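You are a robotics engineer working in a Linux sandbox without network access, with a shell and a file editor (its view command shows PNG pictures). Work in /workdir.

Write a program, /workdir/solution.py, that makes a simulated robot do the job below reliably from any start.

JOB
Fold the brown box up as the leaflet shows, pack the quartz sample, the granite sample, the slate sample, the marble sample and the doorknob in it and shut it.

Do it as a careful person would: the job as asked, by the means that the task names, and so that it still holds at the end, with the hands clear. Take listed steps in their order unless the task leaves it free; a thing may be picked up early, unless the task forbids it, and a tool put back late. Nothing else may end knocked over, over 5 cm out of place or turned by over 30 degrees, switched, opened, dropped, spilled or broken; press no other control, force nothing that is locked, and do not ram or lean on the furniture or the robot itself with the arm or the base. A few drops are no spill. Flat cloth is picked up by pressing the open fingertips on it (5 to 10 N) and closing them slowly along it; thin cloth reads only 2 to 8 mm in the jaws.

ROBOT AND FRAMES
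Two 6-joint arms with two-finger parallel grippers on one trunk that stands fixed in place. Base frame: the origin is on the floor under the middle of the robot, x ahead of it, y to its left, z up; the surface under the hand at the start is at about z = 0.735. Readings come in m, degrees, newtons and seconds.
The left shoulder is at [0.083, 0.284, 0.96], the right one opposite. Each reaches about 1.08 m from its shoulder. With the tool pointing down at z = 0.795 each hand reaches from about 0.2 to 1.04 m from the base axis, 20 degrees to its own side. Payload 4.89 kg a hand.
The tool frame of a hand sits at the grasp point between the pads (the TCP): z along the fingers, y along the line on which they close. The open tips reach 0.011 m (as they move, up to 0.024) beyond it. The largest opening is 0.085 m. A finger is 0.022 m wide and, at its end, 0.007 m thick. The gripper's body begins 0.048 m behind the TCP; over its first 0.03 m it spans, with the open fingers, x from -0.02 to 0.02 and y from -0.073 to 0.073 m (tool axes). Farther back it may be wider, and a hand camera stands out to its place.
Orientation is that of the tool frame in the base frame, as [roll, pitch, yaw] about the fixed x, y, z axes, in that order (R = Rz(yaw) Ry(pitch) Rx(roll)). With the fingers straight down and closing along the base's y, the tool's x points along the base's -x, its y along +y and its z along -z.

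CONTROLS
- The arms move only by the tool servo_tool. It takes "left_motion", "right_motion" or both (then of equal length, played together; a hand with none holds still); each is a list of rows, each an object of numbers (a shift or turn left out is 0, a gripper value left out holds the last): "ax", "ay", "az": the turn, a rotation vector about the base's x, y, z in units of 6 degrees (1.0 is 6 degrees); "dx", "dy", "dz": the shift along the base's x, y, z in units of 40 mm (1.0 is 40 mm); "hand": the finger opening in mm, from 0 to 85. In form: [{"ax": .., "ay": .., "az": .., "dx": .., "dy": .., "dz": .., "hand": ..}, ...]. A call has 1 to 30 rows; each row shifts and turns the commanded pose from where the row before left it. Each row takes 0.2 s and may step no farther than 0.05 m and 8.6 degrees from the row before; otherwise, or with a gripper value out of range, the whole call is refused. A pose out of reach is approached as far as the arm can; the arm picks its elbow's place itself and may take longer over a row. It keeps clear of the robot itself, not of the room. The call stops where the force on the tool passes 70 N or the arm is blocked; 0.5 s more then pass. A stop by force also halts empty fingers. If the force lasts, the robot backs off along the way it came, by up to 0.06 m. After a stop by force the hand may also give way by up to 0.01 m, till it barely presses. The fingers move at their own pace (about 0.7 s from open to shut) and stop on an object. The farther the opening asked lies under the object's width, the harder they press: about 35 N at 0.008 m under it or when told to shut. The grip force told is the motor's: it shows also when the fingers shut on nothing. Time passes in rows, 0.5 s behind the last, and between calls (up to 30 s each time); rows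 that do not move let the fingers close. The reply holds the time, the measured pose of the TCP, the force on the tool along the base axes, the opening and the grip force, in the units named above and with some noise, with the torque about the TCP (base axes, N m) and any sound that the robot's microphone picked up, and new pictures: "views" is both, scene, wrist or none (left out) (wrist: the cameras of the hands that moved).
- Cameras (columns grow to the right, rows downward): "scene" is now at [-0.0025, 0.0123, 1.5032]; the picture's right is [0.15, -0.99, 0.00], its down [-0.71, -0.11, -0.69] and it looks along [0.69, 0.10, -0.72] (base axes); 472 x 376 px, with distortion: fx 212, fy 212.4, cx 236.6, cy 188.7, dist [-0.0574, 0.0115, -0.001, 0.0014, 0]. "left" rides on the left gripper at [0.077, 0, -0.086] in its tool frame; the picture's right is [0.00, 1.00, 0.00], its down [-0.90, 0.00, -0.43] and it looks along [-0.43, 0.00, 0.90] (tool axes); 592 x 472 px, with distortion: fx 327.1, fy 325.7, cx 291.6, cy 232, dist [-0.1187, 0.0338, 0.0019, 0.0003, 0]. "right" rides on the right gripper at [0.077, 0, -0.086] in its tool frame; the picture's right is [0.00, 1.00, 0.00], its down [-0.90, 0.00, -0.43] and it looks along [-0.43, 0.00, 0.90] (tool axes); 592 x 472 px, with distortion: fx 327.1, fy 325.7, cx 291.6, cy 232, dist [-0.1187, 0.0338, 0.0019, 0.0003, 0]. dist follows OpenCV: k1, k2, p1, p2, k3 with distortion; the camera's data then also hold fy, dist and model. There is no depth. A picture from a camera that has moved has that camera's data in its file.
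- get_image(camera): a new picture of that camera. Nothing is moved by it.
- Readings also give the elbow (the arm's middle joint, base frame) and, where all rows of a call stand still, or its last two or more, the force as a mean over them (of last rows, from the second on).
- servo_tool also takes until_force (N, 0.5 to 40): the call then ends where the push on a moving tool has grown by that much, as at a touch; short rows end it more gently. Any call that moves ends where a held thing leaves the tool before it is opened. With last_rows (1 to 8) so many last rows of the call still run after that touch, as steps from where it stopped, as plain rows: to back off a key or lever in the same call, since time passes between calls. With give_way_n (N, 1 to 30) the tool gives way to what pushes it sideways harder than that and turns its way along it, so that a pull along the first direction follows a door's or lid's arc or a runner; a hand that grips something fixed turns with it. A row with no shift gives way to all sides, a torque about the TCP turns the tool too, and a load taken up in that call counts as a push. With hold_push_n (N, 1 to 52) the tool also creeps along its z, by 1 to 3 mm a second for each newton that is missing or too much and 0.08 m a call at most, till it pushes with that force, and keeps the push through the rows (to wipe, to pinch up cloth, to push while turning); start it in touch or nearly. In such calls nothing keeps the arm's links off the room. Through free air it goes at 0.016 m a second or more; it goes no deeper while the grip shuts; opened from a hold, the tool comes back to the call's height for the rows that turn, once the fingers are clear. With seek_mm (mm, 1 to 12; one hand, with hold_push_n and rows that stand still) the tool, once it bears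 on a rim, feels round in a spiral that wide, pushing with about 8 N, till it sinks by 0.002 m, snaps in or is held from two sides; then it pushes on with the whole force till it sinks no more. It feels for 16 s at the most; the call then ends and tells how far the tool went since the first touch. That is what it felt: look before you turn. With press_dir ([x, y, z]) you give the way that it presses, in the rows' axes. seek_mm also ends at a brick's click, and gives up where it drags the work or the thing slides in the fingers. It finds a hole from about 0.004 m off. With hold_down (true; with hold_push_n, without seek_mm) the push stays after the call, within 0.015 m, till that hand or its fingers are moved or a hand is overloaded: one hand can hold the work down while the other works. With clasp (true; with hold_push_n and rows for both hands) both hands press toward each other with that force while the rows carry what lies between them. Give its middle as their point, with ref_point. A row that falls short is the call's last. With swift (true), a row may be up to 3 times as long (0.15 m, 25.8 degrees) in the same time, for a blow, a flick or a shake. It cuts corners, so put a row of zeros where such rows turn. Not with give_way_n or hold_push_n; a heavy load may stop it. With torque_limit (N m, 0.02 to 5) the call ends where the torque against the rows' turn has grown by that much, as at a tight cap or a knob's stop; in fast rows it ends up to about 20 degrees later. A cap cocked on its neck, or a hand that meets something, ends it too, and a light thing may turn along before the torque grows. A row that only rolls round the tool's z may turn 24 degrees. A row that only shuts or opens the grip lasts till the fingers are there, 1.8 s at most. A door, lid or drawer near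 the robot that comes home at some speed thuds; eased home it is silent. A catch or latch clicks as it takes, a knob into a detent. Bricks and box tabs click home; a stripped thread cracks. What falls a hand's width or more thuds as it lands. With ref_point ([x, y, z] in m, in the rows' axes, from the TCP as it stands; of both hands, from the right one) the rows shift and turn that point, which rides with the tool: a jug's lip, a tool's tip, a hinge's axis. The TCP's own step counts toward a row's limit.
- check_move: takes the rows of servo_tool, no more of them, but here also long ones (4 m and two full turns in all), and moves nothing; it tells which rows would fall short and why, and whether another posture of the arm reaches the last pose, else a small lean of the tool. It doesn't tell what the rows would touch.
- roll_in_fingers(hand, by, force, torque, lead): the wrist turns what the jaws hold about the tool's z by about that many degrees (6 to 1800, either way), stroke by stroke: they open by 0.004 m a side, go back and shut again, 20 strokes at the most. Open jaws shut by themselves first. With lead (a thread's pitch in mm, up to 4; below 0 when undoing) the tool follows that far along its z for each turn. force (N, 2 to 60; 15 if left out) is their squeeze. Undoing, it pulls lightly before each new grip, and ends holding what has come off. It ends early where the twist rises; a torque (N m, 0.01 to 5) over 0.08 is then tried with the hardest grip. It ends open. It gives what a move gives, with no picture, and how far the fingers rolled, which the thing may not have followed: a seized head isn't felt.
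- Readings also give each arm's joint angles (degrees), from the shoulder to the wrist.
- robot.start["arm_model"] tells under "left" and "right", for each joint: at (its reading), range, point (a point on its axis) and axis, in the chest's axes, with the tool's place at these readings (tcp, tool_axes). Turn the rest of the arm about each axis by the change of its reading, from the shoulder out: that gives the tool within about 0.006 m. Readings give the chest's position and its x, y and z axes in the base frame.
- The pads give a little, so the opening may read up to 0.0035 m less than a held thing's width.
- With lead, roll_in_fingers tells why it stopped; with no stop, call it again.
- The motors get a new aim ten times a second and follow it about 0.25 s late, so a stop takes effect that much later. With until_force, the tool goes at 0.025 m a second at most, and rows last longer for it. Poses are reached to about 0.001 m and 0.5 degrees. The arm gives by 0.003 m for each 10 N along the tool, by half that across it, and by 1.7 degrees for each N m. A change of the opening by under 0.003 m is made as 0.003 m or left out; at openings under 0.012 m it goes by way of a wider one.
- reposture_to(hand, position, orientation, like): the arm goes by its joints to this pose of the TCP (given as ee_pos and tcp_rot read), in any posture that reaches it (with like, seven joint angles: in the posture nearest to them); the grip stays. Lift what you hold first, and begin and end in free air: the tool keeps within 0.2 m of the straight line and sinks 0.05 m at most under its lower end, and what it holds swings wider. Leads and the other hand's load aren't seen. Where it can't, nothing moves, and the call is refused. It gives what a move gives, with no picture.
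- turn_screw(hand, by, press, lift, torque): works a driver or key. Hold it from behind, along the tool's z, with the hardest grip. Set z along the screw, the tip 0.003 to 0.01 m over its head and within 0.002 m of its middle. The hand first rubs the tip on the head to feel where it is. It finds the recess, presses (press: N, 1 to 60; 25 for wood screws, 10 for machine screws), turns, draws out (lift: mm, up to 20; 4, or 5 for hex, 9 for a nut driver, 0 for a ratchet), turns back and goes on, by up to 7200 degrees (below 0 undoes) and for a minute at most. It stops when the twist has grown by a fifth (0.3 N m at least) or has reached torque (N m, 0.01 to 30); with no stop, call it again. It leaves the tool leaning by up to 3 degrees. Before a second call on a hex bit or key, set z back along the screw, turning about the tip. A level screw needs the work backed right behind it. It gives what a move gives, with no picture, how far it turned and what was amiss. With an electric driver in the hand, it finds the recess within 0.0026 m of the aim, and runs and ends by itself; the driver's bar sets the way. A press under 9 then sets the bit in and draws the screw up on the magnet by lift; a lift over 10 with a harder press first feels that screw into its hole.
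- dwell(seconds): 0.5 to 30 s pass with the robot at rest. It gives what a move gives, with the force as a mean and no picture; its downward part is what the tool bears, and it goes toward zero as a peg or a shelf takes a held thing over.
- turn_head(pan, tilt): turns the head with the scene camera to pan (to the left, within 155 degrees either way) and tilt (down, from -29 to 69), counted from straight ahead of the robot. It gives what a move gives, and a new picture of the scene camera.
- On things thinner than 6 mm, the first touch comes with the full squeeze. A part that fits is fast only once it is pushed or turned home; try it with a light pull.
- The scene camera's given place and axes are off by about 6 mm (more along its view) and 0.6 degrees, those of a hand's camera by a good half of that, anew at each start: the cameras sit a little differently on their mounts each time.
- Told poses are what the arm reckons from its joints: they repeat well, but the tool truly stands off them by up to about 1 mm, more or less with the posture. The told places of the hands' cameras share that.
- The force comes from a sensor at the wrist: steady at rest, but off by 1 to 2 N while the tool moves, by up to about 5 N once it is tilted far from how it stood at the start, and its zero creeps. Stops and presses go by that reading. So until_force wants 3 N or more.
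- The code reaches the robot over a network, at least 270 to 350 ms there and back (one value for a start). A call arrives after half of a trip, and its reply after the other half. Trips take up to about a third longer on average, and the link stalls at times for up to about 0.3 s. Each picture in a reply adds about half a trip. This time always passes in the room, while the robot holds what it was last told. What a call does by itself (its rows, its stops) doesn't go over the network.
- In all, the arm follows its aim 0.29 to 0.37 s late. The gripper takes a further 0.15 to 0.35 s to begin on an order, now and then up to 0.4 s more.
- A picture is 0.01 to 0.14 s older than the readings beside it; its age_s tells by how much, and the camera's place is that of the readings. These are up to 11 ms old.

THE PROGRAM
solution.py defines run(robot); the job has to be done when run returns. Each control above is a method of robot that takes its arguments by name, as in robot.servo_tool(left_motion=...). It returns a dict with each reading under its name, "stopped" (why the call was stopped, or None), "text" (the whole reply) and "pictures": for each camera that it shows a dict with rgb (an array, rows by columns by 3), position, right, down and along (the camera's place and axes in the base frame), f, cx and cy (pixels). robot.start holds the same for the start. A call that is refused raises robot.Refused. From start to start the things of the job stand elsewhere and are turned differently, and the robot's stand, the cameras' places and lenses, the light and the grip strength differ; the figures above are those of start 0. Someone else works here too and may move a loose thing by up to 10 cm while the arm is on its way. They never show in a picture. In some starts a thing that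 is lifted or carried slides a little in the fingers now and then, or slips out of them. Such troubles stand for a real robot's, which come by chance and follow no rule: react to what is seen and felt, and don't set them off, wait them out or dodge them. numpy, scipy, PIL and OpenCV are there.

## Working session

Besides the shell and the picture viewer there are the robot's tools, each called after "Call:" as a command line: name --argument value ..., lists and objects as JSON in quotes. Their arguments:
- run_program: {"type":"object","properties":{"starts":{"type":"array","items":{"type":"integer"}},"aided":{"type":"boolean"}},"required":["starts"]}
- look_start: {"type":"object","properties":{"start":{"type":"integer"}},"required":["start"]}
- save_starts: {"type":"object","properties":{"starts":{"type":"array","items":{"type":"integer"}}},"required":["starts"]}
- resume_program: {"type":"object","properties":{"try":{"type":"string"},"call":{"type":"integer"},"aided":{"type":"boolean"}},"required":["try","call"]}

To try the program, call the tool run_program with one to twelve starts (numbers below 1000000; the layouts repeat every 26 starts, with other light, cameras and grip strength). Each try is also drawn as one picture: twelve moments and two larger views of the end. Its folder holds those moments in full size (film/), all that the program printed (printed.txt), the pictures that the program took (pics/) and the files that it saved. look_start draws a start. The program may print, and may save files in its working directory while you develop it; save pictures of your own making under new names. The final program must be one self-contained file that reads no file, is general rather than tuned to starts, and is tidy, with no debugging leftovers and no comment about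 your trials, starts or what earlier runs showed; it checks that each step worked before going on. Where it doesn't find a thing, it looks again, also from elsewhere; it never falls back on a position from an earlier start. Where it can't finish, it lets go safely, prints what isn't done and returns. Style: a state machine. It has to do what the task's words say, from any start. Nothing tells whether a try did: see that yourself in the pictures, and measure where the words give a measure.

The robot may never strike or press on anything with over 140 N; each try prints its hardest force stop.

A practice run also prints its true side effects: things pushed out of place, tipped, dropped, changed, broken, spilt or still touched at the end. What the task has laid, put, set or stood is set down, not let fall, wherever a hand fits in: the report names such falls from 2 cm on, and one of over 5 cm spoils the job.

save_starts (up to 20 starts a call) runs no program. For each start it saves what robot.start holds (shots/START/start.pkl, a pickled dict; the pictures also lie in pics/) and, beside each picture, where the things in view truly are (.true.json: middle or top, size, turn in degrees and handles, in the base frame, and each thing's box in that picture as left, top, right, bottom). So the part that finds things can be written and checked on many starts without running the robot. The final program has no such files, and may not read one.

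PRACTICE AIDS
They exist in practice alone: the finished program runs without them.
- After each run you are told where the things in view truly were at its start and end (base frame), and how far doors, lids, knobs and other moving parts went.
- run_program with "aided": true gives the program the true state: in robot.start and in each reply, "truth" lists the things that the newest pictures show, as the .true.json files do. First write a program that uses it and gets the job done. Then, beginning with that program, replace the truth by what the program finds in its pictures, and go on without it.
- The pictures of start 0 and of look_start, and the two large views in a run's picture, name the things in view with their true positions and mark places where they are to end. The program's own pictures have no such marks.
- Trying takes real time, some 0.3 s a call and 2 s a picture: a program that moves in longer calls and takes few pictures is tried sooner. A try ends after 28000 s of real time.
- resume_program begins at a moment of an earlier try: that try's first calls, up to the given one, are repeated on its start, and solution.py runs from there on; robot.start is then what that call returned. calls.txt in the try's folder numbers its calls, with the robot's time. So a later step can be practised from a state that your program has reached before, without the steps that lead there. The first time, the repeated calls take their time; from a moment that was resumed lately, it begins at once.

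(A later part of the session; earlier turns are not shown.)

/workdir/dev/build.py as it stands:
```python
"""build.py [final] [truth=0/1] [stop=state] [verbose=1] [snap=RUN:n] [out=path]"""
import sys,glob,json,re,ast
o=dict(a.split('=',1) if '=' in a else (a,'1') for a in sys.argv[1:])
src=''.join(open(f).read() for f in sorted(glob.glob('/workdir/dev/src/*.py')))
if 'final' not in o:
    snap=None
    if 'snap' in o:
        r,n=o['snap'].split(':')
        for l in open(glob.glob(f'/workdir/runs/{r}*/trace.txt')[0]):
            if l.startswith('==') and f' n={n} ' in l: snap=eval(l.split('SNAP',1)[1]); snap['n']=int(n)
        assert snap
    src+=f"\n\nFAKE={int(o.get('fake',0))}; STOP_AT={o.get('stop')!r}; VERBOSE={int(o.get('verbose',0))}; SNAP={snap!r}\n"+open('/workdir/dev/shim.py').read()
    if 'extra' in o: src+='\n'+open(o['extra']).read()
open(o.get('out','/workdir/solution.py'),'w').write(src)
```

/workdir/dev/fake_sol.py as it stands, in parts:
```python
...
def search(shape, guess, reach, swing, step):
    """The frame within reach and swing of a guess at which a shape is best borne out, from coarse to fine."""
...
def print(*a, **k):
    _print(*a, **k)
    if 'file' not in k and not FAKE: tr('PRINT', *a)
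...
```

```bash
cd /workdir; cat > dev/ps.sh <<'E'
#!/bin/bash
# compact pull story
for r in "$@"; do echo "== $r"; grep -E "free_blank|cloth_on|PRINT" /workdir/runs/$r/trace.txt | grep -v SNAP | python3 -c "
import sys,re
for l in sys.stdin:
    if l.startswith('#'):
        m=re.findall(r'([LR])\[([^\]]*)\] f\[([^\]]*)\] w([\d.]+)(g?)',l); b=re.search(r' b\[([^\]]*)\] (\S+)',l); a=re.search(r'leant on something, up to (\d+)',l)
        f=lambda s:','.join('%.0f'%float(x) for x in s.split())
        print(l.split()[0][1:]+' '+' '.join(f'{h}{f(p)} f{f(q)}'+(f' w{float(w):.0f}' if 0<float(w)<60 else '') for h,p,q,w,g in m)+(f' b{f(b.group(1))},{b.group(2)}' if b and (abs(float(b.group(2)))>1.5 or max(abs(float(x)) for x in b.group(1).split())>6) else '')+(f' LEAN{a.group(1)}' if a else '')+(' OOR' if 'out of reach' in l else ''),end='; ')
    else: print('\n'+re.sub(r' +',' ',l.strip())[:140].replace('EYES cloth_on_blank','C').replace('cpu 0.0',''))
"; done
E
dev/ps.sh 046_start24; ls -la --time-style=full-iso runs/046_start*/trace.txt
```

```text
== 046_start24

C ['1 d48 [ 67.2 228.4] [103.2 271. ]'] [] 
7 L103,271,130 f-0,0,-1; 8 R-40,35,10 f-1,0,0; 9 R-40,35,9 f-2,-11,45; 10 L103,271,101 f0,0,-1; 11 L104,271,10 f-0,0,2; 12 L104,271,10 f-1,-1,8; 13 L106,270,11 f1,-4,8 w4 b-4,6,0.2; 14 L104,276,11 f1,-4,2 w4 b-4,6,0.2; 15 L102,282,12 f-1,-4,1 w4 b-5,6,0.3; 16 L100,289,12 f0,-3,-1 w4 b-5,6,0.3; 17 L98,296,14 f0,-5,-1 w5 b-4,6,0.5; 18 L97,302,12 f-1,-6,-1 w3 b-4,7,0.5; 19 L97,309,13 f-2,-7,-1 w3 b-5,7,0.5; 20 L97,315,13 f-3,-13,-2 w3 b-4,8,0.7; 21 L99,317,10 f-6,-15,0 w3 b-4,8,0.8; 22 L103,322,11 f-9,-20,1 w4 b-3,10,0.9; 23 L141,283,17 f-8,-0,-1 w3 b-2,8,-1.8; 24 L139,282,21 f-0,0,-1 b-2,8,-2.0; 25 L138,284,107 f-1,0,-2 b-2,8,-2.0; 
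C ['1 d22 [ 75.2 254. ] [111.2 295. ]'] [] 
30 L11,205,7 f-0,0,1 R10,-105,8 f-2,-1,3; 31 L-22,205,5 f4,1,10 R-23,-106,7 f3,-0,10 b-36,6,0.2; 32 L4,205,75 f-0,1,0 b-8,5,0.1; 33 R3,-106,75 f-1,-0,0 b-8,5,0.0; 
C ['1 d21 [ 74.6 255.7] [110.6 293. ]'] [] 
37 L111,293,130 f-0,-0,-1; 38 R-40,36,10 f-1,0,1; 39 R-40,35,9 f-3,-15,43; 40 L111,293,99 f-1,0,-1; 41 L111,294,12 f-0,0,0; 42 L111,294,10 f-1,-1,8; 43 L114,294,6 f-1,-2,8 w6 b-5,6,-0.3; 44 L109,299,6 f-0,-1,0 w6 b-5,7,-0.3; 45 L106,306,9 f-1,-2,-1 w6 b-5,7,-0.3; 46 L102,311,11 f-1,-5,-2 w6 b-5,7,-0.3; 47 L98,316,13 f-1,-8,-2 w6 b-5,7,-0.3; 48 L97,321,12 f-2,-12,-2 w7 b-5,8,0.2; 49 L97,327,13 f-4,-16,-2 w7 b-4,10,0.9; 50 L100,328,10 f-6,-16,-2 w7 b-4,10,0.8; 51 L103,333,10 f-10,-22,-1 w7 b-4,11,0.8; 52 L142,303,17 f-9,-4,-2 w5 b-2,9,-2.7; 53 L139,302,22 f-1,-0,-1 b-2,9,-2.9; 54 L138,302,108 f-1,0,-1 b-2,9,-2.9; 
C ['1 d17 [ 73. 260.3] [109. 309.]'] [] 
59 L109,308,131 f-1,0,-1 b-7,5,-0.2; 60 R-40,35,10 f-1,-0,1 b-7,5,-0.3; 61 R-40,35,9 f-2,-13,43 b-7,6,-0.2; 62 L109,309,101 f-0,0,-1 b-7,6,-0.3; 63 L110,309,10 f-0,1,1 b-7,6,-0.3; 64 L110,309,7 f-0,0,7 b-7,6,-0.3; 65 L112,308,6 f-0,-2,8 w6 b-7,6,-0.3; 66 L107,314,7 f-2,-3,-1 w6 b-7,7,-0.3; 67 L104,319,9 f-2,-7,-2 w6 b-7,7,-0.3; 68 L101,324,10 f-2,-11,-2 w7 b-7,8,-0.0; 69 L97,329,11 f-4,-14,-3 w7 b-6,9,0.6; 70 L96,330,10 f-3,-14,-2 w7 b-6,10,0.6; 71 L96,336,11 f-5,-20,-3 w7 b-5,12,1.5; 72 L141,317,16 f-10,-8,-3 w6 b-2,15,-2.3; 73 L138,315,19 f-0,-0,-1 w60 b-2,15,-2.2; 74 L137,316,110 f-0,-0,-1 b-2,15,-2.2; 
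C ['1 d21 [ 73.6 256. ] [109.6 305. ]'] [] 
79 L110,305,130 f-1,-0,-1 b-7,5,-0.2; 80 R-40,36,10 f-2,-1,2 b-7,6,-0.2; 81 R-40,35,9 f-1,-12,44 b-7,6,-0.0; 82 L110,305,100 f-0,0,-1 b-7,6,-0.2; 83 L111,305,9 f0,1,1 b-7,6,-0.3; 84 L111,305,7 f-0,-0,7 b-7,7,-0.3; 85 L113,305,6 f-1,-2,9 w8 b-7,7,-0.1; 86 L108,311,8 f0,-3,-0 w8 b-7,7,-0.2; 87 L104,317,9 f-1,-4,-1 w8 b-7,7,-0.0; 88 L101,322,11 f-2,-7,-2 w8 b-7,7,-0.0; 89 L97,326,13 f-2,-11,-2 w8 b-7,8,-0.0; 90 L97,328,11 f-3,-12,-2 w8 b-7,9,-0.0; 91 L97,333,12 f-5,-18,-2 w8 b-6,10,0.7; 92 L97,338,13 f-7,-22,-3 w9 b-5,12,1.4; 93 L114,330,12 f-1,-1,-1 w8 b-0,21,-0.7; 
PRINT Trouble while trying to free_blank: stopped in row 5 (right hand): the force on the tool passed its limit at 70 N (the readings are fr
94 L114,330,8 f-1,-0,1 w8 b0,22,-0.7; 95 L113,330,8 f-0,0,1 w18 b1,23,-0.5; 96 L113,330,110 f-0,0,-0 w18 b1,25,-0.6; 
C ['1 d24 [ 91.3 243.7] [127.3 293. ]'] [] 
101 L128,292,130 f-0,0,-0 b-6,6,-0.2; 102 R-41,36,10 f-1,-0,3 b-6,6,-0.1; 103 R-41,36,9 f-2,-11,44 b-6,7,-0.3; 104 L128,292,101 f-0,0,-1 b-6,7,-0.2; 105 L128,293,13 f-1,-0,1 b-6,7,-0.3; 106 L127,292,11 f-1,1,7 b-6,7,-0.2; 107 L130,292,10 f1,0,8 w10 b-6,7,-0.2; 108 L137,295,11 f-3,-1,3 w9 b-6,7,-0.2; 109 L145,298,12 f-3,-1,2 w9 b-6,7,-0.2; 110 L152,300,12 f-4,-2,2 w9 b-6,7,-0.2; 111 L161,302,14 f-7,-3,1 w9 b-6,7,-0.3; 112 L168,305,14 f-8,-4,1 w9 b-6,7,-0.4; 113 L176,307,15 f-10,-4,0 w9 b-6,8,-1.1; 114 L184,309,15 f-10,-4,0 w9 b-5,8,-1.6; 115 L175,309,15 f-3,-1,0 w9 b-5,8,-1.6; 116 L166,310,14 f-1,-1,1 w9 b-5,8,-1.7; 117 L158,312,14 f-0,-0,0 w9 b-5,8,-1.7; 118 L149,313,14 f-0,0,0 w9 b-5,8,-1.7; 119 L140,314,14 f0,0,-0 w9 b-5,8,-1.7; 120 L132,314,14 f-0,0,-0 w9 b-5,8,-1.7; 121 L123,315,14 f0,-0,-0 w9 b-5,8,-1.7; 122 L114,316,14 f1,-0,0 w9 b-5,8,-1.7; 123 L107,317,14 f1,0,-0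 w9 b-5,8,-1.7; 124 L98,317,14 f3,0,1 w9 b-5,8,-1.5; 125 L98,325,14 f2,-2,1 w9 b-5,8,-1.5; 126 L97,332,16 f1,-2,1 w9 b-5,8,-1.5; 127 L101,338,15 f0,-3,1 w9 b-5,8,-1.4; 128 L106,345,15 f-1,-5,1 w9 b-5,8,-1.4; 129 L110,352,14 f-1,-6,1 w10 b-5,8,-1.4; 130 L115,359,14 f-2,-9,-0 w10 b-5,9,-1.4; 131 L119,365,14 f-3,-12,1 w10 b-5,9,-1.3; 132 L124,376,15 f-2,-4,1 w9 b-5,9,-1.3; 133 L147,303,18 f-1,0,-1 w9 b-5,9,-1.3; 134 L146,303,23 f-1,1,-1 b-5,9,-1.3; 135 L146,302,109 f-0,0,-1 b-5,9,-1.3; 
C ['1 d15 [ 73.6 262. ] [109.6 311. ]'] [] 
140 L110,311,130 f-0,0,-1 b-6,6,-0.1; 141 R-40,36,10 f-2,-0,4 b-6,6,-0.2; 142 R-41,36,9 f-2,-11,44 b-6,7,-0.1; 143 L110,310,100 f-1,-0,0 b-6,7,-0.1; 144 L110,311,6 f-0,-0,4 b-7,7,-0.2; 145 L110,311,6 f0,0,7 b-6,7,-0.2; 146 L112,311,6 f-2,-2,7 w10 b-7,8,-0.2; 147 L108,316,7 f-0,-2,0 w10 b-7,8,-0.2; 148 L105,322,9 f-0,-3,-1 w10 b-6,8,-0.1; 149 L102,327,11 f-0,-4,-2 w10 b-6,8,-0.1; 150 L99,333,13 f-0,-6,-2 w10 b-7,9,-0.1; 151 L98,336,11 f-0,-8,-2 w10 b-7,9,0.2; 152 L99,341,12 f-1,-10,-2 w11 b-6,10,0.6; 153 L98,346,14 f-2,-12,-2 w11 b-6,11,0.9; 154 L102,348,10 f-3,-13,-2 w11 b-6,12,1.2; 155 L105,354,10 f-4,-17,-2 w11 b-5,13,1.7; 156 L109,360,10 f-6,-19,-2 w11 b-5,14,2.2; 157 L112,367,11 f-7,-22,-2 w11 b-5,14,2.0; 158 L143,321,16 f-3,-1,-2 w10 b-5,14,2.0; 159 L143,320,23 f-1,-0,-1 b-5,14,2.1; 160 L142,320,108 f-0,0,-1 b-5,14,2.0; 
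C ['1 d13 [ 69.8 268.8] [105.8 317. ]'] [] 
165 L106,317,132 f-1,0,-1 b-7,7,-0.3; 166 R-41,36,10 f-1,-0,2 b-7,7,-0.1; 167 R-41,36,9 f-1,-13,44 b-7,7,-0.2; 168 L106,317,101 f-1,-0,-1 b-7,8,-0.3; 169 L106,317,5 f-1,-0,2 b-7,8,-0.1; 170 L106,319,4 f-2,1,7 b-7,8,-0.2; 171 L108,319,5 f-2,1,8 w7 b-7,8,-0.2; 172 L105,323,6 f-1,-2,-1 w7 b-7,8,-0.2; 173 L102,328,9 f-2,-4,-1 w8 b-7,9,-0.1; 174 L100,333,11 f-2,-7,-2 w8 b-7,9,-0.1; 175 L98,336,13 f-3,-10,-2 w8 b-6,10,-0.1; 176 L98,338,12 f-3,-10,-3 w8 b-6,10,-0.1; 177 L97,343,12 f-5,-15,-3 w8 b-6,12,0.6; 178 L97,348,12 f-7,-20,-3 w8 b-5,14,1.1; 179 L142,325,16 f-10,-7,-2 w7 b-2,14,-2.5; 180 L140,324,22 f-1,0,-1 b-2,14,-2.4; 181 L140,323,109 f-1,0,-1 b-2,14,-2.4; 
C ['1 d8 [ 72. 273.1] [108. 321.]'] [] 
186 L109,320,130 f-1,0,-1 b-7,7,-0.1; 187 R-41,35,10 f-1,-1,2 b-7,7,-0.1; 188 R-41,35,9 f-1,-12,44 b-7,7,-0.2; 189 L108,321,100 f-0,-0,-0 b-7,8,-0.3; 190 L109,321,5 f-0,-0,3 b-7,8,-0.2; 191 L109,322,4 f-1,1,8 b-7,8,-0.2; 192 L110,322,5 f-1,2,8 w7 b-7,9,-0.2; 193 L107,326,5 f-1,-2,-0 w7 b-7,9,-0.2; 194 L104,332,7 f-2,-6,-2 w7 b-7,9,-0.2; 195 L101,336,9 f-3,-10,-2 w7 b-7,10,-0.2; 196 L98,341,11 f-4,-13,-3 w7 b-6,10,0.1; 197 L97,342,8 f-4,-14,-2 w7 b-7,11,0.2; 198 L97,348,10 f-5,-17,-3 w7 b-6,13,0.8; 199 L98,353,10 f-7,-20,-3 w8 b-6,14,1.1; 200 L142,329,15 f-10,-7,-2 w7 b-4,14,-0.8; 201 L140,329,19 f-1,0,-1 b-4,14,-0.9; 202 L140,328,107 f-0,0,-1 b-4,13,-1.0; 
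C ['1 d10 [105.3 248.7] [141.3 297. ]'] [] 
207 L141,296,131 f-1,-0,-0 b-7,6,-0.2; 208 R-40,35,10 f-1,-1,0 b-7,6,-0.2; 209 R-39,35,9 f-0,-15,44 b-7,6,-0.2; 210 L141,297,100 f-0,0,-1 b-7,7,-0.0; 211 L141,296,7 f-0,1,4 b-7,7,-0.2; 212 L142,297,6 f-1,1,8 b-8,8,-0.2; 213 L143,299,6 f-1,-0,8 w8 b-8,8,-0.0; 214 L151,299,7 f-2,0,2 w8 b-7,8,-0.0; 215 L159,302,8 f-1,-0,2 w8 b-8,8,-0.1; 216 L168,304,9 f-1,0,0 w8 b-8,8,-0.1; 217 L176,306,10 f-2,1,-0 w8 b-8,8,-0.1; 218 L184,309,11 f-1,0,-0 w8 b-8,9,-0.0; 219 L192,313,18 f-2,0,-2 w8 b-8,9,-0.0 LEAN46; 220 L160,306,17 f-0,1,-2 w8 b-8,8,-0.0 LEAN44; 221 L158,305,22 f-1,1,-1 b-8,8,-0.0; 222 L157,304,108 f-1,1,-2 b-8,9,-0.0; 
C ['1 d6 [ 71. 279.] [107. 323.]'] [] 

PRINT Could not free_blank: it does not come right.

PRINT Not done: free_blank; place_blank; calibrate; fold_far_side; fold_near_side; fold_front_ears; square_sides; raise_front; roll_front; l

PRINT END t581 n228 {'place_blank': 11, 'free_blank': 11}
-rw-r--r-- 1 agent agent 67074 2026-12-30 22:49:54.351294014 +0000 runs/046_start10/trace.txt
-rw-r--r-- 1 agent agent 36522 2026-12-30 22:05:12.379165799 +0000 runs/046_start17/trace.txt
-rw-r--r-- 1 agent agent 65831 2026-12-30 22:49:45.547293593 +0000 runs/046_start22/trace.txt
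-rw-r--r-- 1 agent agent 69478 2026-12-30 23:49:15.019464236 +0000 runs/046_start24/trace.txt
-rw-r--r-- 1 agent agent 35874 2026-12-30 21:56:26.831140674 +0000 runs/046_start5/trace.txt
-rw-r--r-- 1 agent agent 25188 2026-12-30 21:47:36.727115332 +0000 runs/046_start6/trace.txt
```

```bash
cd /workdir; dev/ps.sh 046_start22 | cut -c1-1000
```

```text
== 046_start22

C ['1 d44 [ 71.2 197. ] [107.2 213. ]', '-1 d36 [91.2 96.8] [127.2 91. ]'] [[1.016, 0.354, 0.768]] 
11 L107,213,131 f-0,0,-0; 12 R-40,35,10 f3,1,0; 13 R-40,36,8 f-5,-10,42 b6,0,0.3; 14 L107,213,100 f-1,0,-0 b6,1,0.1; 15 L107,213,10 f-0,0,2 b7,1,0.1; 16 L108,212,9 f-2,-1,8 b7,1,0.1; 17 L110,212,9 f-0,-4,8 w5 b7,2,0.3; 18 L107,219,10 f1,-4,2 w5 b7,2,0.3; 19 L104,225,12 f2,-4,0 w5 b7,2,0.4; 20 L101,231,12 f2,-5,-0 w5 b8,4,1.4; 21 L98,237,13 f1,-6,-0 w5 b9,5,2.3; 22 L97,243,11 f0,-8,1 w5 b10,6,2.7; 23 L97,252,12 f0,-8,1 w5 b10,6,2.9; 24 L96,261,12 f-0,-6,0 w5 b10,6,3.0; 25 L96,269,12 f-1,-5,0 w5 b10,6,3.1; 26 L96,278,13 f-1,-6,2 w5 b10,6,3.1; 27 L96,287,12 f-1,-4,0 w3 b10,6,3.1; 28 L96,294,13 f-2,-5,-0 w3 b10,6,3.1; 29 L95,302,13 f-3,-8,-1 w3 b10,6,3.1; 30 L95,309,13 f-3,-11,-0 w3 b10,6,3.1; 31 L96,321,15 f1,-3,0 w3 b10,7,3.1; 32 L99,328,12 f0,-6,-0 w3 b10,7,3.1; 33 L104,336,12 f0,-5,0 w3 b10,7,3.2; 34 L109,342,13 f-0,-7,-0 w3 b10,7,3.3; 35 L114,349,13 f0,-7,0 w3 b11,8,4.4; 36 L118,356,13 f0,-8,0 w3 b12,10,5.8; 37 L123,363,15 f-0,-9,-0 w3 b13,12,7.4; 38 L142,226,18 f-0,1,0 w3 b13,13,7.5;
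C ['-1 d34 [ 92.6 101.2] [128.6 91. ]'] [[1.02, 0.369, 0.76]] 
48 L129,91,131 f-1,1,-0; 49 R-41,36,9 f3,1,0; 50 R-40,36,8 f-6,-8,43; 51 L129,90,100 f-0,0,-0 b6,1,0.4; 52 L129,91,9 f-0,1,1 b7,1,0.3; 53 L130,90,8 f-2,1,8 b7,1,0.3; 54 L132,88,8 f-1,-5,8 w9 b7,3,1.0; 55 L136,89,8 f-10,-6,3 w9 b8,3,1.1; 56 L143,89,8 f-13,-4,0 w9 b8,3,1.2; 57 L155,92,10 f-4,-1,0 w8 b8,3,1.1; 58 L160,92,10 f-10,-4,-1 w8 b9,4,1.4; 59 L166,92,9 f-18,-4,-3 w8 b9,4,1.1; 60 L173,92,10 f-19,-3,-3 w8 b10,4,1.1; 61 L181,93,11 f-22,-5,-4 w8 b11,4,0.5; 62 L150,103,18 f6,-2,-1 w8 b12,4,0.8; 63 L149,101,23 f-0,0,-0 b11,4,0.9; 64 L148,103,108 f-1,0,-0 b11,4,1.0; 
C ['-1 d10 [118. 80.2] [154. 89.]'] [] 
71 L10,205,6 f-0,0,0 R11,-105,7 f2,1,1 b12,-5,-1.7; 72 L-23,206,4 f4,0,9 R-22,-105,6 f6,-1,9 b-18,-4,-2.0; 73 L3,205,75 f-0,1,0 b9,-4,-1.6; 74 R4,-105,73 f3,1,-1 b7,-4,-1.1; 
C ['-1 d-2 [128.7 81.9] [164.7 93. ]'] [] 
80 L10,206,6 f-1,0,0 R11,-105,7 f2,2,2 b9,-3,-0.7; 81 L-22,206,4 f4,-0,8 R-21,-106,6 f7,-0,10 b-20,-3,-0.7; 82 L3,206,74 f-0,0,-0 b8,-3,-0.8; 83 R4,-105,74 f3,0,0 b7,-3,-0.5; 
C ['-1 d-2 [128.4 82.2] [164.4 85. ]'] [] 
89 L164,84,130 f-0,0,0 b8,-0,0.1; 90 R-40,35,10 f3,1,0 b16,17,5.9; 91 R-39,35,8 f-4,-8,44 b15,6,0.8; 92 L165,85,100 f-0,1,1 b15,6,0.5; 93 L165,85,5 f-0,1,1 b16,6,0.7; 94 L165,85,4 f-2,1,8 b16,6,0.7; 95 L168,88,4 f-2,6,8 w5 b16,5,0.4; 96 L174,88,7 f-3,3,0 w4 b16,5,0.2 LEAN14; 97 L178,88,7 f-6,3,1 w4 b16,5,0.2 LEAN16 OOR; 98 L179,88,8 f-6,3,-1 w4 b16,5,-0.1 LEAN19; 99 L179,88,8 f-6,3,-1 w4 b16,5,-0.1 LEAN18 OOR; 100 L179,88,8 f-5,3,-1 w4 b16,5,-0.2 LEAN18 OOR; 101 L179,87,8 f-5,2,-2 w4 b16,5,-0.2 LEAN18 OOR; 102 L179,87,8 f-5,2,-1 w4 b17,5,-0.2 LEAN18 OOR; 
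PRINT Trouble while trying to free_blank: out of reach
103 L179,87,8 f-5,2,-1 w4 b17,5,-0.2 LEAN18; 104 L179,90,8 f-1,1,-0 w14 b17,5,-0.1 LEAN18; 105 L180,87,113 f-0,0,0 w14 b17,5,-0.1 LEAN12; 
C ['-1 d-2 [128.1 79.6] [164.1 85. ]'] [] 
112 L164,86,130 f-0,1,0 b8,1,0.3; 113 R-41,35,10 f3,1,-0 b8,1,0.3; 114 R-40,35,8 f-5,-8,43 b9,4,1.8; 115 L164,85,100 f0,0,0 b9,4,1.6; 116 L164,85,4 f0,0,2 b9,4,1.6; 117 L164,85,4 f0,1,9 b9,4,1.6; 118 L166,85,3 f-1,-1,7 w5 b9,4,1.4; 119 L174,88,7 f-2,1,0 w5 b10,4,1.4 LEAN17; 120 L177,88,9 f-5,1,-1 w5 b10,4,1.4 LEAN24 OOR; 121 L178,88,8 f-5,1,-1 w5 b10,4,1.1 LEAN23; 122 L178,88,8 f-5,1,-1 w5 b10,4,1.2 LEAN23 OOR; 123 L178,88,9 f-4,1,-1 w5 b10,4,1.0 LEAN23 OOR; 124 L178,88,9 f-4,1,-1 w5 b10,4,1.0 LEAN23 OOR; 125 L178,88,9 f-4,1,-1 w5 b10,4,1.1 LEAN23 OOR; 
PRINT Trouble while trying to free_blank: out of reach
126 L176,85,100 f-7,1,-9 w6 b10,4,0.7 LEAN23; 
C ['-1 d38 [89.8 77.2] [125.8 65. ]'] [] 
133 L126,64,131 f-0,1,0; 134 R-40,35,9 f3,0,0 b6,0,0.2; 135 R-39,35,8 f-4,-9,42 b9,8,4.0; 136 L126,64,101 f-0,1,0 b9,8,3.9; 137 L126,65,10 f-1,0,2 b9,8,3.9; 138 L126,65,9 f-1,0,7 b9,8,3.7; 139 L128,67,8 f-3,5,8 w8 b10,8,3.5; 140 L135,67,9 f-3,4,2 w8 b10,8,3.5; 141 L143,67,10 f-3,4,1 w8 b10,8,3.5; 142 L151,68,11 f-5,5,1 w8 b10,8,3.1; 143 L159,68,15 f-8,6,-1 w8 b11,7,2.6 LEAN19; 144 L167,69,24 f-11,7,-2 w8 b11,7,2.4 LEAN58; 145 L171,70,25 f-6,3,-0 w8 b11,7,2.4 LEAN84; 
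PRINT Trouble while trying to free_blank: stopped in row 3 (left hand): the arm was blocked (forearm on the other arm); the commanded pose i
146 L172,72,24 f-6,3,-0 w8 b12,7,2.2 LEAN82; 147 L171,74,25 f-1,1,0 w18 b12,7,2.2 LEAN21; 148 L174,73,110 f-1,0,-0 w18 b12,7,2.0 LEAN13; 
C ['-1 d10 [119.1 64.2] [155.1 49. ]'] [] 
155 L10,205,6 f0,0,0 R10,-105,7 f2,1,1; 156 L-23,205,4 f4,0,9 R-22,-105,6 f6,-0,10 b-23,0,-0.1; 157 L3,205,73 f-0,0,-0; 158 R3,-105,73 f2,0,-0; 
C ['-1 d6 [122.8 72.9] [158.8 57. ]'] [] 
164 L159,57,131 f-0,0,1; 165 R-40,37,9 f3,1,0; 166 R-39,36,8 f-4,-8,43; 167 L159,57,101 f-0,-0,0; 168 L159,58,6 f-0,0,4; 169 L159,57,5 f-0,1,7; 170 L161,60,5 f-2,6,7 w8; 171 L169,61,20 f-7,7,-3 w7 b6,-0,-0.3 LEAN80; 
PRINT Trouble while trying to free_blank: stopped in row 3 (left hand): the arm was blocked (forearm on the other arm); the commanded pose i
172 L170,65,18 f-4,3,-1 w7 b6,-0,-0.5 LEAN81; 173 L171,66,19 f-1,0,0 w17 b6,-0,-0.5 LEAN12; 174 L172,63,111 f-0,0,-0 w17 b6,0,-0.5 LEAN9; 
C ['-1 d4 [125.3 73. ] [161.3 57. ]'] [] 
181 L161,57,130 f-0,1,0; 182 R-40,35,9 f3,1,0; 183 R-40,35,8 f-4,-9,43; 184 L161,57,100 f0,0,1; 185 L161,58,5 f-1,-0,4; 186 L162,58,4 f-2,1,9; 187 L163,60,4 f-2,5,7 w7 b6,0,0.1; 188 L171,62,19 f-5,4,-1 w7 b6,0,0.1 LEAN76; 
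PRINT Trouble while trying to free_blank: stopped in row 3 (left hand): the arm was blocked (forearm on the other arm); the commanded pose i
189 L173,64,19 f-6,4,-1 w7 b6,0,0.1 LEAN82; 190 L174,66,21 f-0,0,0 w17 b6,0,-0.0 LEAN20; 191 L174,64,109 f-0,0,-0 w17 b6,0,0.1 LEAN7; 
C ['-1 d4 [125.2 63.6] [161.2 57. ]'] [] 

PRINT Could not free_blank: it does not come right.

PRINT Not done: free_blank; place_blank; calibrate; fold_far_side; fold_near_side; fold_front_ears; square_sides; raise_front; roll_front; l

PRINT END t436 n200 fs=6 {'place_blank': 11, 'free_blank': 11}
```

```bash
cd /workdir; dev/ps.sh 046_start10 046_start17 | cut -c1-760
```

```text
== 046_start10

C ['1 d30 [ 85.2 195. ] [121.2 199. ]', '-1 d30 [97.3 94. ] [133.3 87. ]'] [[1.066, 0.355, 0.768]] 
9 L122,199,131 f1,-1,-1; 10 R-41,35,10 f1,-0,0 b6,1,1.0; 11 R-39,36,8 f-10,-12,43 b7,2,1.2; 12 L121,199,101 f1,-1,-0 b8,2,1.2; 13 L122,199,8 f1,-0,2 b8,2,1.1; 14 L122,199,7 f-0,-0,7 b8,2,1.1; 15 L126,197,8 f3,-5,8 w6 b10,5,2.3; 16 L131,201,11 f-1,-3,3 w5 b10,5,2.1; 17 L139,205,10 f-1,-1,1 w5 b10,5,2.3; 18 L147,208,11 f-1,-1,0 w5 b10,5,2.2; 19 L155,211,13 f-0,-1,-1 w5 b10,5,2.2; 20 L163,214,13 f0,-1,-0 w5 b10,5,2.2; 21 L171,217,15 f0,-2,-0 w5 b10,5,2.3; 22 L142,212,19 f2,-1,-1 w5 b10,5,2.2; 23 L140,210,23 f1,-1,-1 b10,5,2.4; 24 L138,212,109 f1,-1,-1 b10,5,2.4; 
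C ['1 d6 [109.3 206.7] [145.3 219. ]', '-1 d32 [95.2 92.4] [131.2 85. ]'] [[1.069, 0.377, 0.763]] 
30 L130,84,130 f0,-1,-0; 31 R-39,34,10 f1,-1,-1; 32 R-39,35,8 f-12,-12,42 b5,7,1.8; 33 L131,85,101 f1,-1,-0 b6,7,1.6; 34 L132,84,11 f0,-1,1 b6,7,1.5; 35 L132,85,9 f0,-1,8 b6,8,1.6; 36 L134,88,10 f2,4,8 w6 b6,7,1.1; 37 L140,87,11 f-5,4,4 w7 b6,7,1.0; 38 L147,86,10 f-7,2,2 w6 b7,7,0.6; 39 L155,86,9 f-8,2,-0 w6 b8,6,0.2; 40 L162,85,9 f-10,1,-1 w6 b8,6,-0.0; 41 L171,85,10 f-8,0,-2 w5 b8,6,-0.1; 42 L177,84,10 f-16,-2,-3 w5 b10,5,-1.3 LEAN4; 43 L184,82,11 f-23,-5,-5 w5 b12,4,-2.2 LEAN11; 44 L152,89,16 f5,-7,-3 w5 b10,8,0.7 LEAN15; 45 L149,87,20 f1,-1,-1 b10,8,0.6; 46 L149,83,108 f1,-1,-1 b10,8,0.7; 
C ['1 d12 [103.4 196.3] [139.4 203. ]', '-1 d15 [112.5 80. ] [148.5 87. ]'] [[1.075, 0.377, 0.762]] 
52 L9,205,7 f-0,-1,1 R10,-105,7 f-0,-0,1 b3,2,2.0; 53 L-23,206,4 f4,-0,10 R-22,-105,6 f5,-1,10 b-27,3,2.2; 54 L3,205,74 f-0,-0,0; 55 R4,-105,72 f0,-1,-1 b0,3,2.1; 
C ['-1 d15 [113.5 74. ] [149.5 81. ]'] [] 
60 L150,82,131 f0,-1,-0; 61 R-40,35,10 f0,-0,-0 b7,2,1.9; 62 R-40,35,8 f-10,-10,43 b11,8,5.0; 63 L149,82,100 f0,-1,-0 b11,9,5.0; 64 L150,82,6 f0,-1,1 b11,9,5.1; 65 L150,82,5 f-1,-0,8 b11,9,5.1; 66 L153,86,5 f1,6,8 w7 b11,8,4.6; 67 L159,84,6 f-3,5,3 w7 b12,8,4.4; 68 L166,84,7 f-5,4,1 w6 b13,7,3.6; 69 L175,81,8 f-2,0,-1 w6 b13,5,1.7; 70 L182,82,10 f-7,1,-2 w6 b13,5,1.6 LEAN9; 71 L189,82,12 f-9,1,-3 w6 b14,4,0.9 LEAN16; 72 L197,81,11 f-10,-0,-3 w6 b16,2,-0.1 LEAN16; 73 L198,80,10 f-2,-2,-1 w6 b19,-1,-2.2 LEAN31; 
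PRINT Trouble while trying to free_blank: stopped in row 3 (left hand): the arm was blocked (forearm on the other arm); the commanded pose i
74 L199,80,110 f-2,-1,-4 w6 b38,2,-2.9; 
C ['1 d-2 [114.9 179.4] [150.9 169. ]', '-1 d32 [97.1 66.5] [133.1 67. ]'] [] 
80 L132,66,130 f1,-1,-0; 81 R-40,35,10 f-0,-1,-1; 82 R-38,37,8 f-12,-13,43 b8,3,2.7; 83 L132,67,100 f1,-1,-0 b8,4,2.5; 84 L132,67,14 f1,-1,2 b9,4,2.4; 85 L133,67,12 f1,-0,7 b9,4,2.3; 86 L135,68,11 f-0,2,7 w8 b9,4,1.7; 87 L142,68,12 f-2,0,4 w7 b9,4,1.7; 88 L150,68,12 f-3,0,1 w7 b9,4,1.7; 89 L158,68,12 f-5,1,2 w7 b10,4,1.5; 90 L167,69,20 f-6,1,-2 w7 b10,4,1.5 LEAN33; 91 L176,70,29 f-8,2,-4 w7 b10,3,1.4 LEAN60; 92 L180,71,29 f-2,-0,-2 w6 b10,3,1.2 LEAN76; 
PRINT Trouble while trying to free_blank: stopped in row 3 (left hand): the arm was blocked (forearm on the other arm); the commanded pose i
93 L182,74,30 f-4,0,-2 w6 b10,3,1.1 LEAN75; 94 L181,76,32 f1,-2,-1 w16 b11,3,0.9 LEAN22; 95 L183,72,109 f1,-2,-1 w16 b11,3,0.8 LEAN13; 
C ['1 d2 [112. 176.] [148. 205.]', '-1 d13 [115.5 74. ] [151.5 61. ]'] [[1.071, 0.369, 0.758]] 
101 L10,206,7 f0,-1,0 R10,-105,7 f-1,-1,2; 102 L-22,206,4 f4,-2,10 R-22,-106,6 f5,-0,10 b-26,0,1.7; 103 L4,206,73 f-0,-1,-0 b1,0,1.7; 104 R3,-105,72 f1,-0,-1 b2,3,2.7; 
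C ['-1 d12 [117.5 74. ] [153.5 57. ]'] [] 
109 L153,56,131 f0,-2,-0; 110 R-40,36,11 f0,-1,-0; 111 R-39,36,8 f-12,-12,42 b8,4,3.9; 112 L153,57,101 f0,-1,-0 b8,4,3.9; 113 L154,56,12 f1,-0,2 b8,4,3.9; 114 L154,57,10 f2,-0,7 b8,4,3.7; 115 L156,59,8 f2,2,9 w7 b9,4,3.7; 116 L166,59,19 f-0,1,-2 w7 b9,4,3.7 LEAN39; 117 L174,62,27 f-2,1,-2 w7 b9,4,3.7 LEAN72; 
PRINT Trouble while trying to free_blank: stopped in row 3 (left hand): the arm was blocked (forearm on the other arm); the commanded pose i
118 L177,64,27 f-2,-0,-2 w7 b10,4,3.3 LEAN77; 119 L178,62,30 f0,-1,-1 w17 b10,4,3.3 LEAN20; 120 L179,59,110 f1,-2,-1 w17 b10,4,3.3 LEAN20; 
C ['-1 d15 [113.5 74. ] [149.5 55. ]'] [] 
125 L150,56,130 f1,-1,-0; 126 R-40,35,9 f0,-0,-0; 127 R-39,36,8 f-9,-8,41 b11,14,4.2; 128 L150,56,101 f1,-1,-0 b11,14,4.6; 129 L151,55,10 f1,-1,2 b12,14,4.3; 130 L150,56,9 f2,-1,8 b12,14,4.3; 131 L152,57,6 f1,2,7 w8 b12,14,4.3; 132 L160,58,10 f-2,2,-0 w8 b12,14,4.1 LEAN17; 133 L169,58,18 f-5,4,-1 w8 b12,14,4.1 LEAN40; 134 L176,59,24 f-9,6,-3 w8 b12,14,3.7 LEAN61; 135 L180,62,25 f-4,2,-2 w7 b13,13,3.1 LEAN73; 
PRINT Trouble while trying to free_blank: stopped in row 3 (left hand): the arm was blocked (forearm on the other arm); the commanded pose i
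136 L183,65,24 f-3,1,-2 w7 b15,12,2.1 LEAN70; 137 L184,64,25 f0,-1,-1 w17 b15,12,2.1 LEAN16; 138 L185,61,110 f1,-1,-2 w17 b15,12,2.1 LEAN17; 
C ['-1 d14 [115.4 60.4] [151.4 41. ]'] [] 
144 L151,41,130 f0,-1,0; 145 R-40,35,10 f-0,-1,-0; 146 R-38,37,8 f-13,-11,42 b8,1,1.7; 147 L151,41,100 f0,-1,-0 b9,2,1.7; 148 L152,41,10 f1,-1,2 b9,2,1.7; 149 L152,42,9 f2,-0,8 b9,2,1.9; 150 L154,46,6 f-2,7,8 w9 b10,1,0.6; 151 L164,45,16 f0,-0,-1 w8 b14,0,-2.3 LEAN49; 
PRINT Trouble while trying to free_blank: stopped in row 3 (left hand): the arm was blocked (forearm on the other arm); the commanded pose i
152 L164,45,16 f0,-0,-1 w8 b14,0,-2.5 LEAN18; 153 L165,44,16 f1,-1,-0 w18 b15,1,-2.3 LEAN19; 154 L164,44,121 f0,-1,-1 w18 b14,1,-2.5 LEAN16; 
C ['-1 d12 [117.1 50.5] [153.1 25. ]'] [] 
160 L152,24,130 f0,-1,-1; 161 R-46,20,98 f-0,-1,-0 OOR; 162 R-44,24,68 f0,-1,-0 OOR; 163 R-45,25,58 f0,-0,-0 OOR; 164 R-46,26,45 f0,-1,-1 OOR; 
PRINT Trouble while trying to free_blank: out of reach
165 L153,25,130 f1,-1,-0; 166 R-46,25,111 f0,-1,-1; 
C ['-1 d14 [115.6 46.7] [151.6 25. ]'] [[1.066, 0.376, 0.758]] 

PRINT Could not free_blank: it does not come right.

PRINT Not done: free_blank; place_blank; calibrate; fold_far_side; fold_near_side; fold_front_ears; square_sides; raise_front; roll_front; l

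PRINT END t418 n172 ns=6 {'place_blank': 11, 'free_blank': 11}
== 046_start17

C ['1 d36 [ 79.3 216.7] [115.3 247. ]', '-1 d7 [113.6 122.9] [149.6 123. ]'] [] 
7 L115,247,131 f0,-0,1; 8 R-40,35,9 f-0,-1,0; 9 R-40,35,8 f-6,-11,43; 10 L115,247,100 f1,-0,1; 11 L116,247,11 f-1,0,3; 12 L116,247,10 f0,0,6; 13 L118,247,10 f-2,-3,8 w2; 14 L125,250,11 f-2,-2,4 w2; 15 L134,253,11 f0,-0,0 w2; 16 L142,256,11 f-0,-1,1 w2; 17 L150,258,12 f1,-0,1 w2; 18 L158,260,14 f0,1,1 w2; 19 L166,263,14 f1,0,1 w2; 20 L145,257,18 f0,0,1 w2; 21 L142,257,23 f-0,0,0; 22 L141,257,108 f0,-0,0; 
C ['1 d14 [101.3 225.2] [137.3 259. ]', '-1 d6 [114.1 123.4] [150.1 123. ]'] [] 
27 L9,206,6 f1,0,0 R10,-105,8 f-1,-0,-0; 28 L-23,206,4 f3,1,10 R-22,-106,6 f5,-2,10 b-26,-0,-0.0; 29 L2,205,75 f0,0,-0; 30 R4,-105,73 f0,-1,-2; 
C ['1 d10 [105.4 243.7] [141.4 249. ]', '-1 d2 [123.3 114.7] [159.3 125. ]'] [] 
34 L141,249,130 f-0,-0,1; 35 R-40,35,10 f-0,-1,-1; 36 R-40,35,8 f-5,-12,43; 37 L142,250,100 f1,0,1; 38 L142,249,5 f-0,0,4; 39 L142,249,5 f0,-1,8; 40 L145,248,5 f0,-1,8 w7; 41 L151,252,7 f-2,-2,2 w7; 42 L160,255,7 f-0,-0,2 w6; 43 L168,258,9 f-0,0,1 w6; 44 L176,260,10 f0,1,0 w6; 45 L184,263,12 f-0,0,0 w6; 46 L193,265,14 f0,0,0 w6; 47 L161,260,18 f-0,-0,1 w6; 48 L158,260,24 f0,0,-0; 49 L157,261,109 f-0,0,1; 
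C ['-1 d2 [121.2 118.4] [157.2 125. ]'] [] 
54 L157,125,130 f-0,0,1; 55 R-40,36,9 f-1,-1,0; 56 R-40,36,8 f-5,-12,44; 57 L158,126,101 f0,-0,0; 58 L158,125,5 f-0,1,3; 59 L158,126,5 f-1,1,7; 60 L160,127,5 f0,1,8 w7; 61 L167,126,7 f-0,-0,3 w7; 62 L175,126,8 f-1,-0,3 w7; 63 L183,126,9 f-0,0,1 w7; 64 L192,126,11 f-1,0,1 w7; 65 L200,126,13 f0,-0,1 w7; 66 L209,126,14 f-0,0,1 w7; 67 L217,126,16 f0,-0,1 w7; 68 L177,134,20 f0,0,0 w7; 69 L174,133,24 f0,0,0; 70 L173,132,109 f-1,0,0; 
C ['1 d4 [111.3 246.7] [147.3 283. ]'] [] 
75 L147,282,130 f-0,1,2; 76 R-40,35,11 f-0,-1,-0; 77 R-40,35,8 f-5,-11,45; 78 L147,282,99 f1,1,1; 79 L148,282,7 f-0,0,2; 80 L147,281,6 f-1,-1,8; 81 L150,282,6 f2,-1,9 w6; 82 L158,284,8 f-1,0,2 w4; 83 L166,288,9 f-0,-0,1 w4; 84 L174,291,11 f-1,-0,1 w4; 85 L182,294,12 f-0,0,1 w4; 86 L190,296,14 f0,1,1 w4; 87 L198,299,15 f-0,0,0 w4; 88 L166,294,20 f-0,0,0 w4; 89 L164,293,24 f-1,0,0; 90 L162,295,110 f0,0,0; 
C [] [] 

C [] [] 

C [] [] 

PRINT END t270 n108 {'place_blank': 8, 'free_blank': 5}
```

```bash
cd /workdir; cat dev/kin.py; cat dev/fake.py
```

```text
import pickle,numpy as np
from scipy.spatial.transform import Rotation as Rot
from scipy.optimize import least_squares
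AM=pickle.load(open('/workdir/shots/0/start.pkl','rb'))['arm_model']
IDX=[0,1,3,4,5,6]
def fk(h,q):
    m=AM[h]; R=np.eye(3); t=np.zeros(3); pts=[]
    for k,i in enumerate(IDX):
        p=np.array(m['point'][i]); a=np.array(m['axis'][i]); a=a/np.linalg.norm(a)
        pts.append(R@p+t+[0,0,.96])
        Q=Rot.from_rotvec(a*np.radians(q[k]-m['at'][i])).as_matrix()
        t=t+R@(p-Q@p); R=R@Q
    return R@np.array(m['tcp'])+t+[0,0,.96],R@np.array(m['tool_axes']).T,np.array(pts)
def ik(h,p,R,q0=None):
    m=AM[h]; lo=np.array([m['range'][i][0] for i in IDX]); hi=np.array([m['range'][i][1] for i in IDX])
    if q0 is None: q0=np.array([m['at'][i] for i in IDX])
    def f(q):
        a,B,_=fk(h,q); return np.r_[(a-p)*1000,Rot.from_matrix(B@R.T).as_rotvec()*200]
    s=least_squares(f,np.clip(q0,lo+.01,hi-.01),bounds=(lo,hi),max_nfev=60)
    return s.x,np.linalg.norm(s.fun)
"""kinematic stand-in: runs the dev build with nominal outcomes, checks reach of every row"""
import sys,json,pickle,subprocess,numpy as np
sys.path.insert(0,'/workdir/dev'); import kin,vis
from scipy.spatial.transform import Rotation as Rot
if 'NB' not in __import__('os').environ: subprocess.run('python3 /workdir/dev/build.py fake=1 out=/workdir/dev/fake_sol.py',shell=True)
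import fake_sol as S
class Refused(Exception): pass
class Fake:
    Refused=Refused
    def __init__(s,k):
        s.st=pickle.load(open(f'/workdir/shots/{k}/start.pkl','rb')); s.T=vis.truth(k); s.t=0; s.bad={}; s.calls=0; s.pics=0; s.margin={}
        s.p={h:np.array(s.st[h+'_ee_pos']) for h in S.HANDS}; s.R={h:Rot.from_euler('xyz',s.st[h+'_tcp_rot'],degrees=True).as_matrix() for h in S.HANDS}
        s.w={h:85. for h in S.HANDS}; s.q={h:np.array(s.st[h+'_joint angles'])[kin.IDX] for h in S.HANDS}; s.f={h:np.zeros(3) for h in S.HANDS}
        s.start=s.rep(); s.start['truth']=list(s.T.values())
    def rep(s):
        r=dict(stopped=None,text='heard: click, click',clock=s.t,pictures={'left':None,'right':None})
        for h in S.HANDS:
            w=s.w[h]
            if S.D.state=='roll_front' and w==0: w=9.2
            g=S.D.state=='pack' and w==12
            if g: w=36
            r.update({h+'_ee_pos':s.p[h].tolist(),h+'_tcp_rot':Rot.from_matrix(s.R[h]).as_euler('xyz',degrees=True).tolist(),h+'_opening':w/1000,h+'_gripper_force':35*g,h+'_ft_force':s.f[h].tolist()})
        return r
    def servo_tool(s,**k):
        s.calls+=1
        for h in S.HANDS:
            rows=k.get(h+'_motion')
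            if not rows: continue
            assert len(rows)<=30
            s.f[h]=np.array([0,0,35.]) if k.get('hold_down') else np.zeros(3)
            for i,r in enumerate(rows):
                d=np.array([r.get(a,0) for a in ('dx','dy','dz')])*.04; a=np.array([r.get(a,0) for a in ('ax','ay','az')])*6
                assert np.linalg.norm(d)<=.05 and np.linalg.norm(a)<=8.6
                s.p[h]=s.p[h]+d; s.R[h]=Rot.from_rotvec(a,degrees=True).as_matrix()@s.R[h]; s.w[h]=r.get('hand',s.w[h])
                if (i%3==2 or i==len(rows)-1) and (d.any() or a.any()) or i==len(rows)-1:
                    q,e=kin.ik(h,s.p[h],s.R[h],s.q[h]); s.q[h]=q; key=(S.D.state,h[0])
                    if e>1: s.bad[key]=max(s.bad.get(key,0),round(e))
                    elif q[2]<14: s.margin[key]=min(s.margin.get(key,99),round(q[2]))
                    if q[2]<10: s.q[h]=np.r_[q[:2],15,q[3:]]
        s.t+=len(k.get('left_motion') or k['right_motion'])*.2+.85
        return s.rep()
    def dwell(s,seconds): s.t+=seconds+.35; return s.rep()
    def get_image(s,camera): s.t+=.5; s.pics+=1; return s.rep()
NOM={'fold_far_side':{'far side':89},'fold_near_side':{'near side':93,'near front ear':-30,'far front ear':-30},'fold_front_ears':{'near side':82,'far side':84},
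 'square_sides':{'near side':90,'far side':90},'shift_box':{'near back ear':-28,'far back ear':-28},'fold_flap':{'flap':68},'free_lid':{'back wall':31}}
ED=json.load(open('/workdir/dev/edges.json'))
def one(k):
    r=Fake(k); E=S.RealEyes; S.D.truth={}
    c,yaw=vis.boxpose({n:t for n,t in r.T.items() if 'centre' in t})
    def fb(self,v):
        self.frame=S.Frame(c[0]*1000,c[1]*1000,np.degrees(yaw)) if S.D.state=='survey' else S.D.job.hands.frame; return True
    def track(self,v,names,panels,cases,least): self.angles.update(cases[0]); self.angles.update(NOM.get(S.D.state,{})); return True
    def fe(self,v): self.edge=ED[k][2]; return True
    def th(n): return S.Thing(S.UPRIGHT[n=='doorknob'],S.Frame(*(np.array(r.T[n]['centre'][:2])*1000),r.T[n]['yaw']+90*(r.T[n]['size'][0]<r.T[n]['size'][1])),8,1,np.array(S.THINGS[n][1]))
    E.find_blank=fb; E.track=track; E.calibrate=lambda s,v,f:True; E.find_edge=fe; E.closer=lambda s,v,t:t
    E.things=lambda s,v:[th(n) for n in S.THINGS]
    E.cloth_on_blank=lambda s,v: [[S.Snag(1,40,S.vec(66,200,0),S.vec(102,220,0))],[S.Snag(1,40,S.vec(92,200,0),S.vec(128,220,0))],[S.Snag(-1,40,S.vec(112,95,0),S.vec(148,90,0))],[]][min(S.D.job.visits['free_blank'],3)] if k in (5,6,10,17,22,24) else []
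    E.contents=lambda s,v:[S.Thing(S.UPRIGHT[n=='doorknob'],S.Frame(*s.frame.to_base(S.vec(*S.PLACES[n],0))[:2],0),1.5,1,0) for n in list(S.THINGS)[:S.D.job.visits['pack']-1]]
    op=S.peel; S.peel=lambda *a,**k:op(*a,**k) or True
    S.run(r); S.peel=op
    print(k,'edge',ED[k][2],'y',round(S.D.job.goal_y),'calls',r.calls,'pics',r.pics,'BAD',r.bad,'tight',r.margin,flush=True)
if __name__=='__main__':
    import os; os.chdir('/tmp')
    for k in sys.argv[1:]: one(int(k))
```

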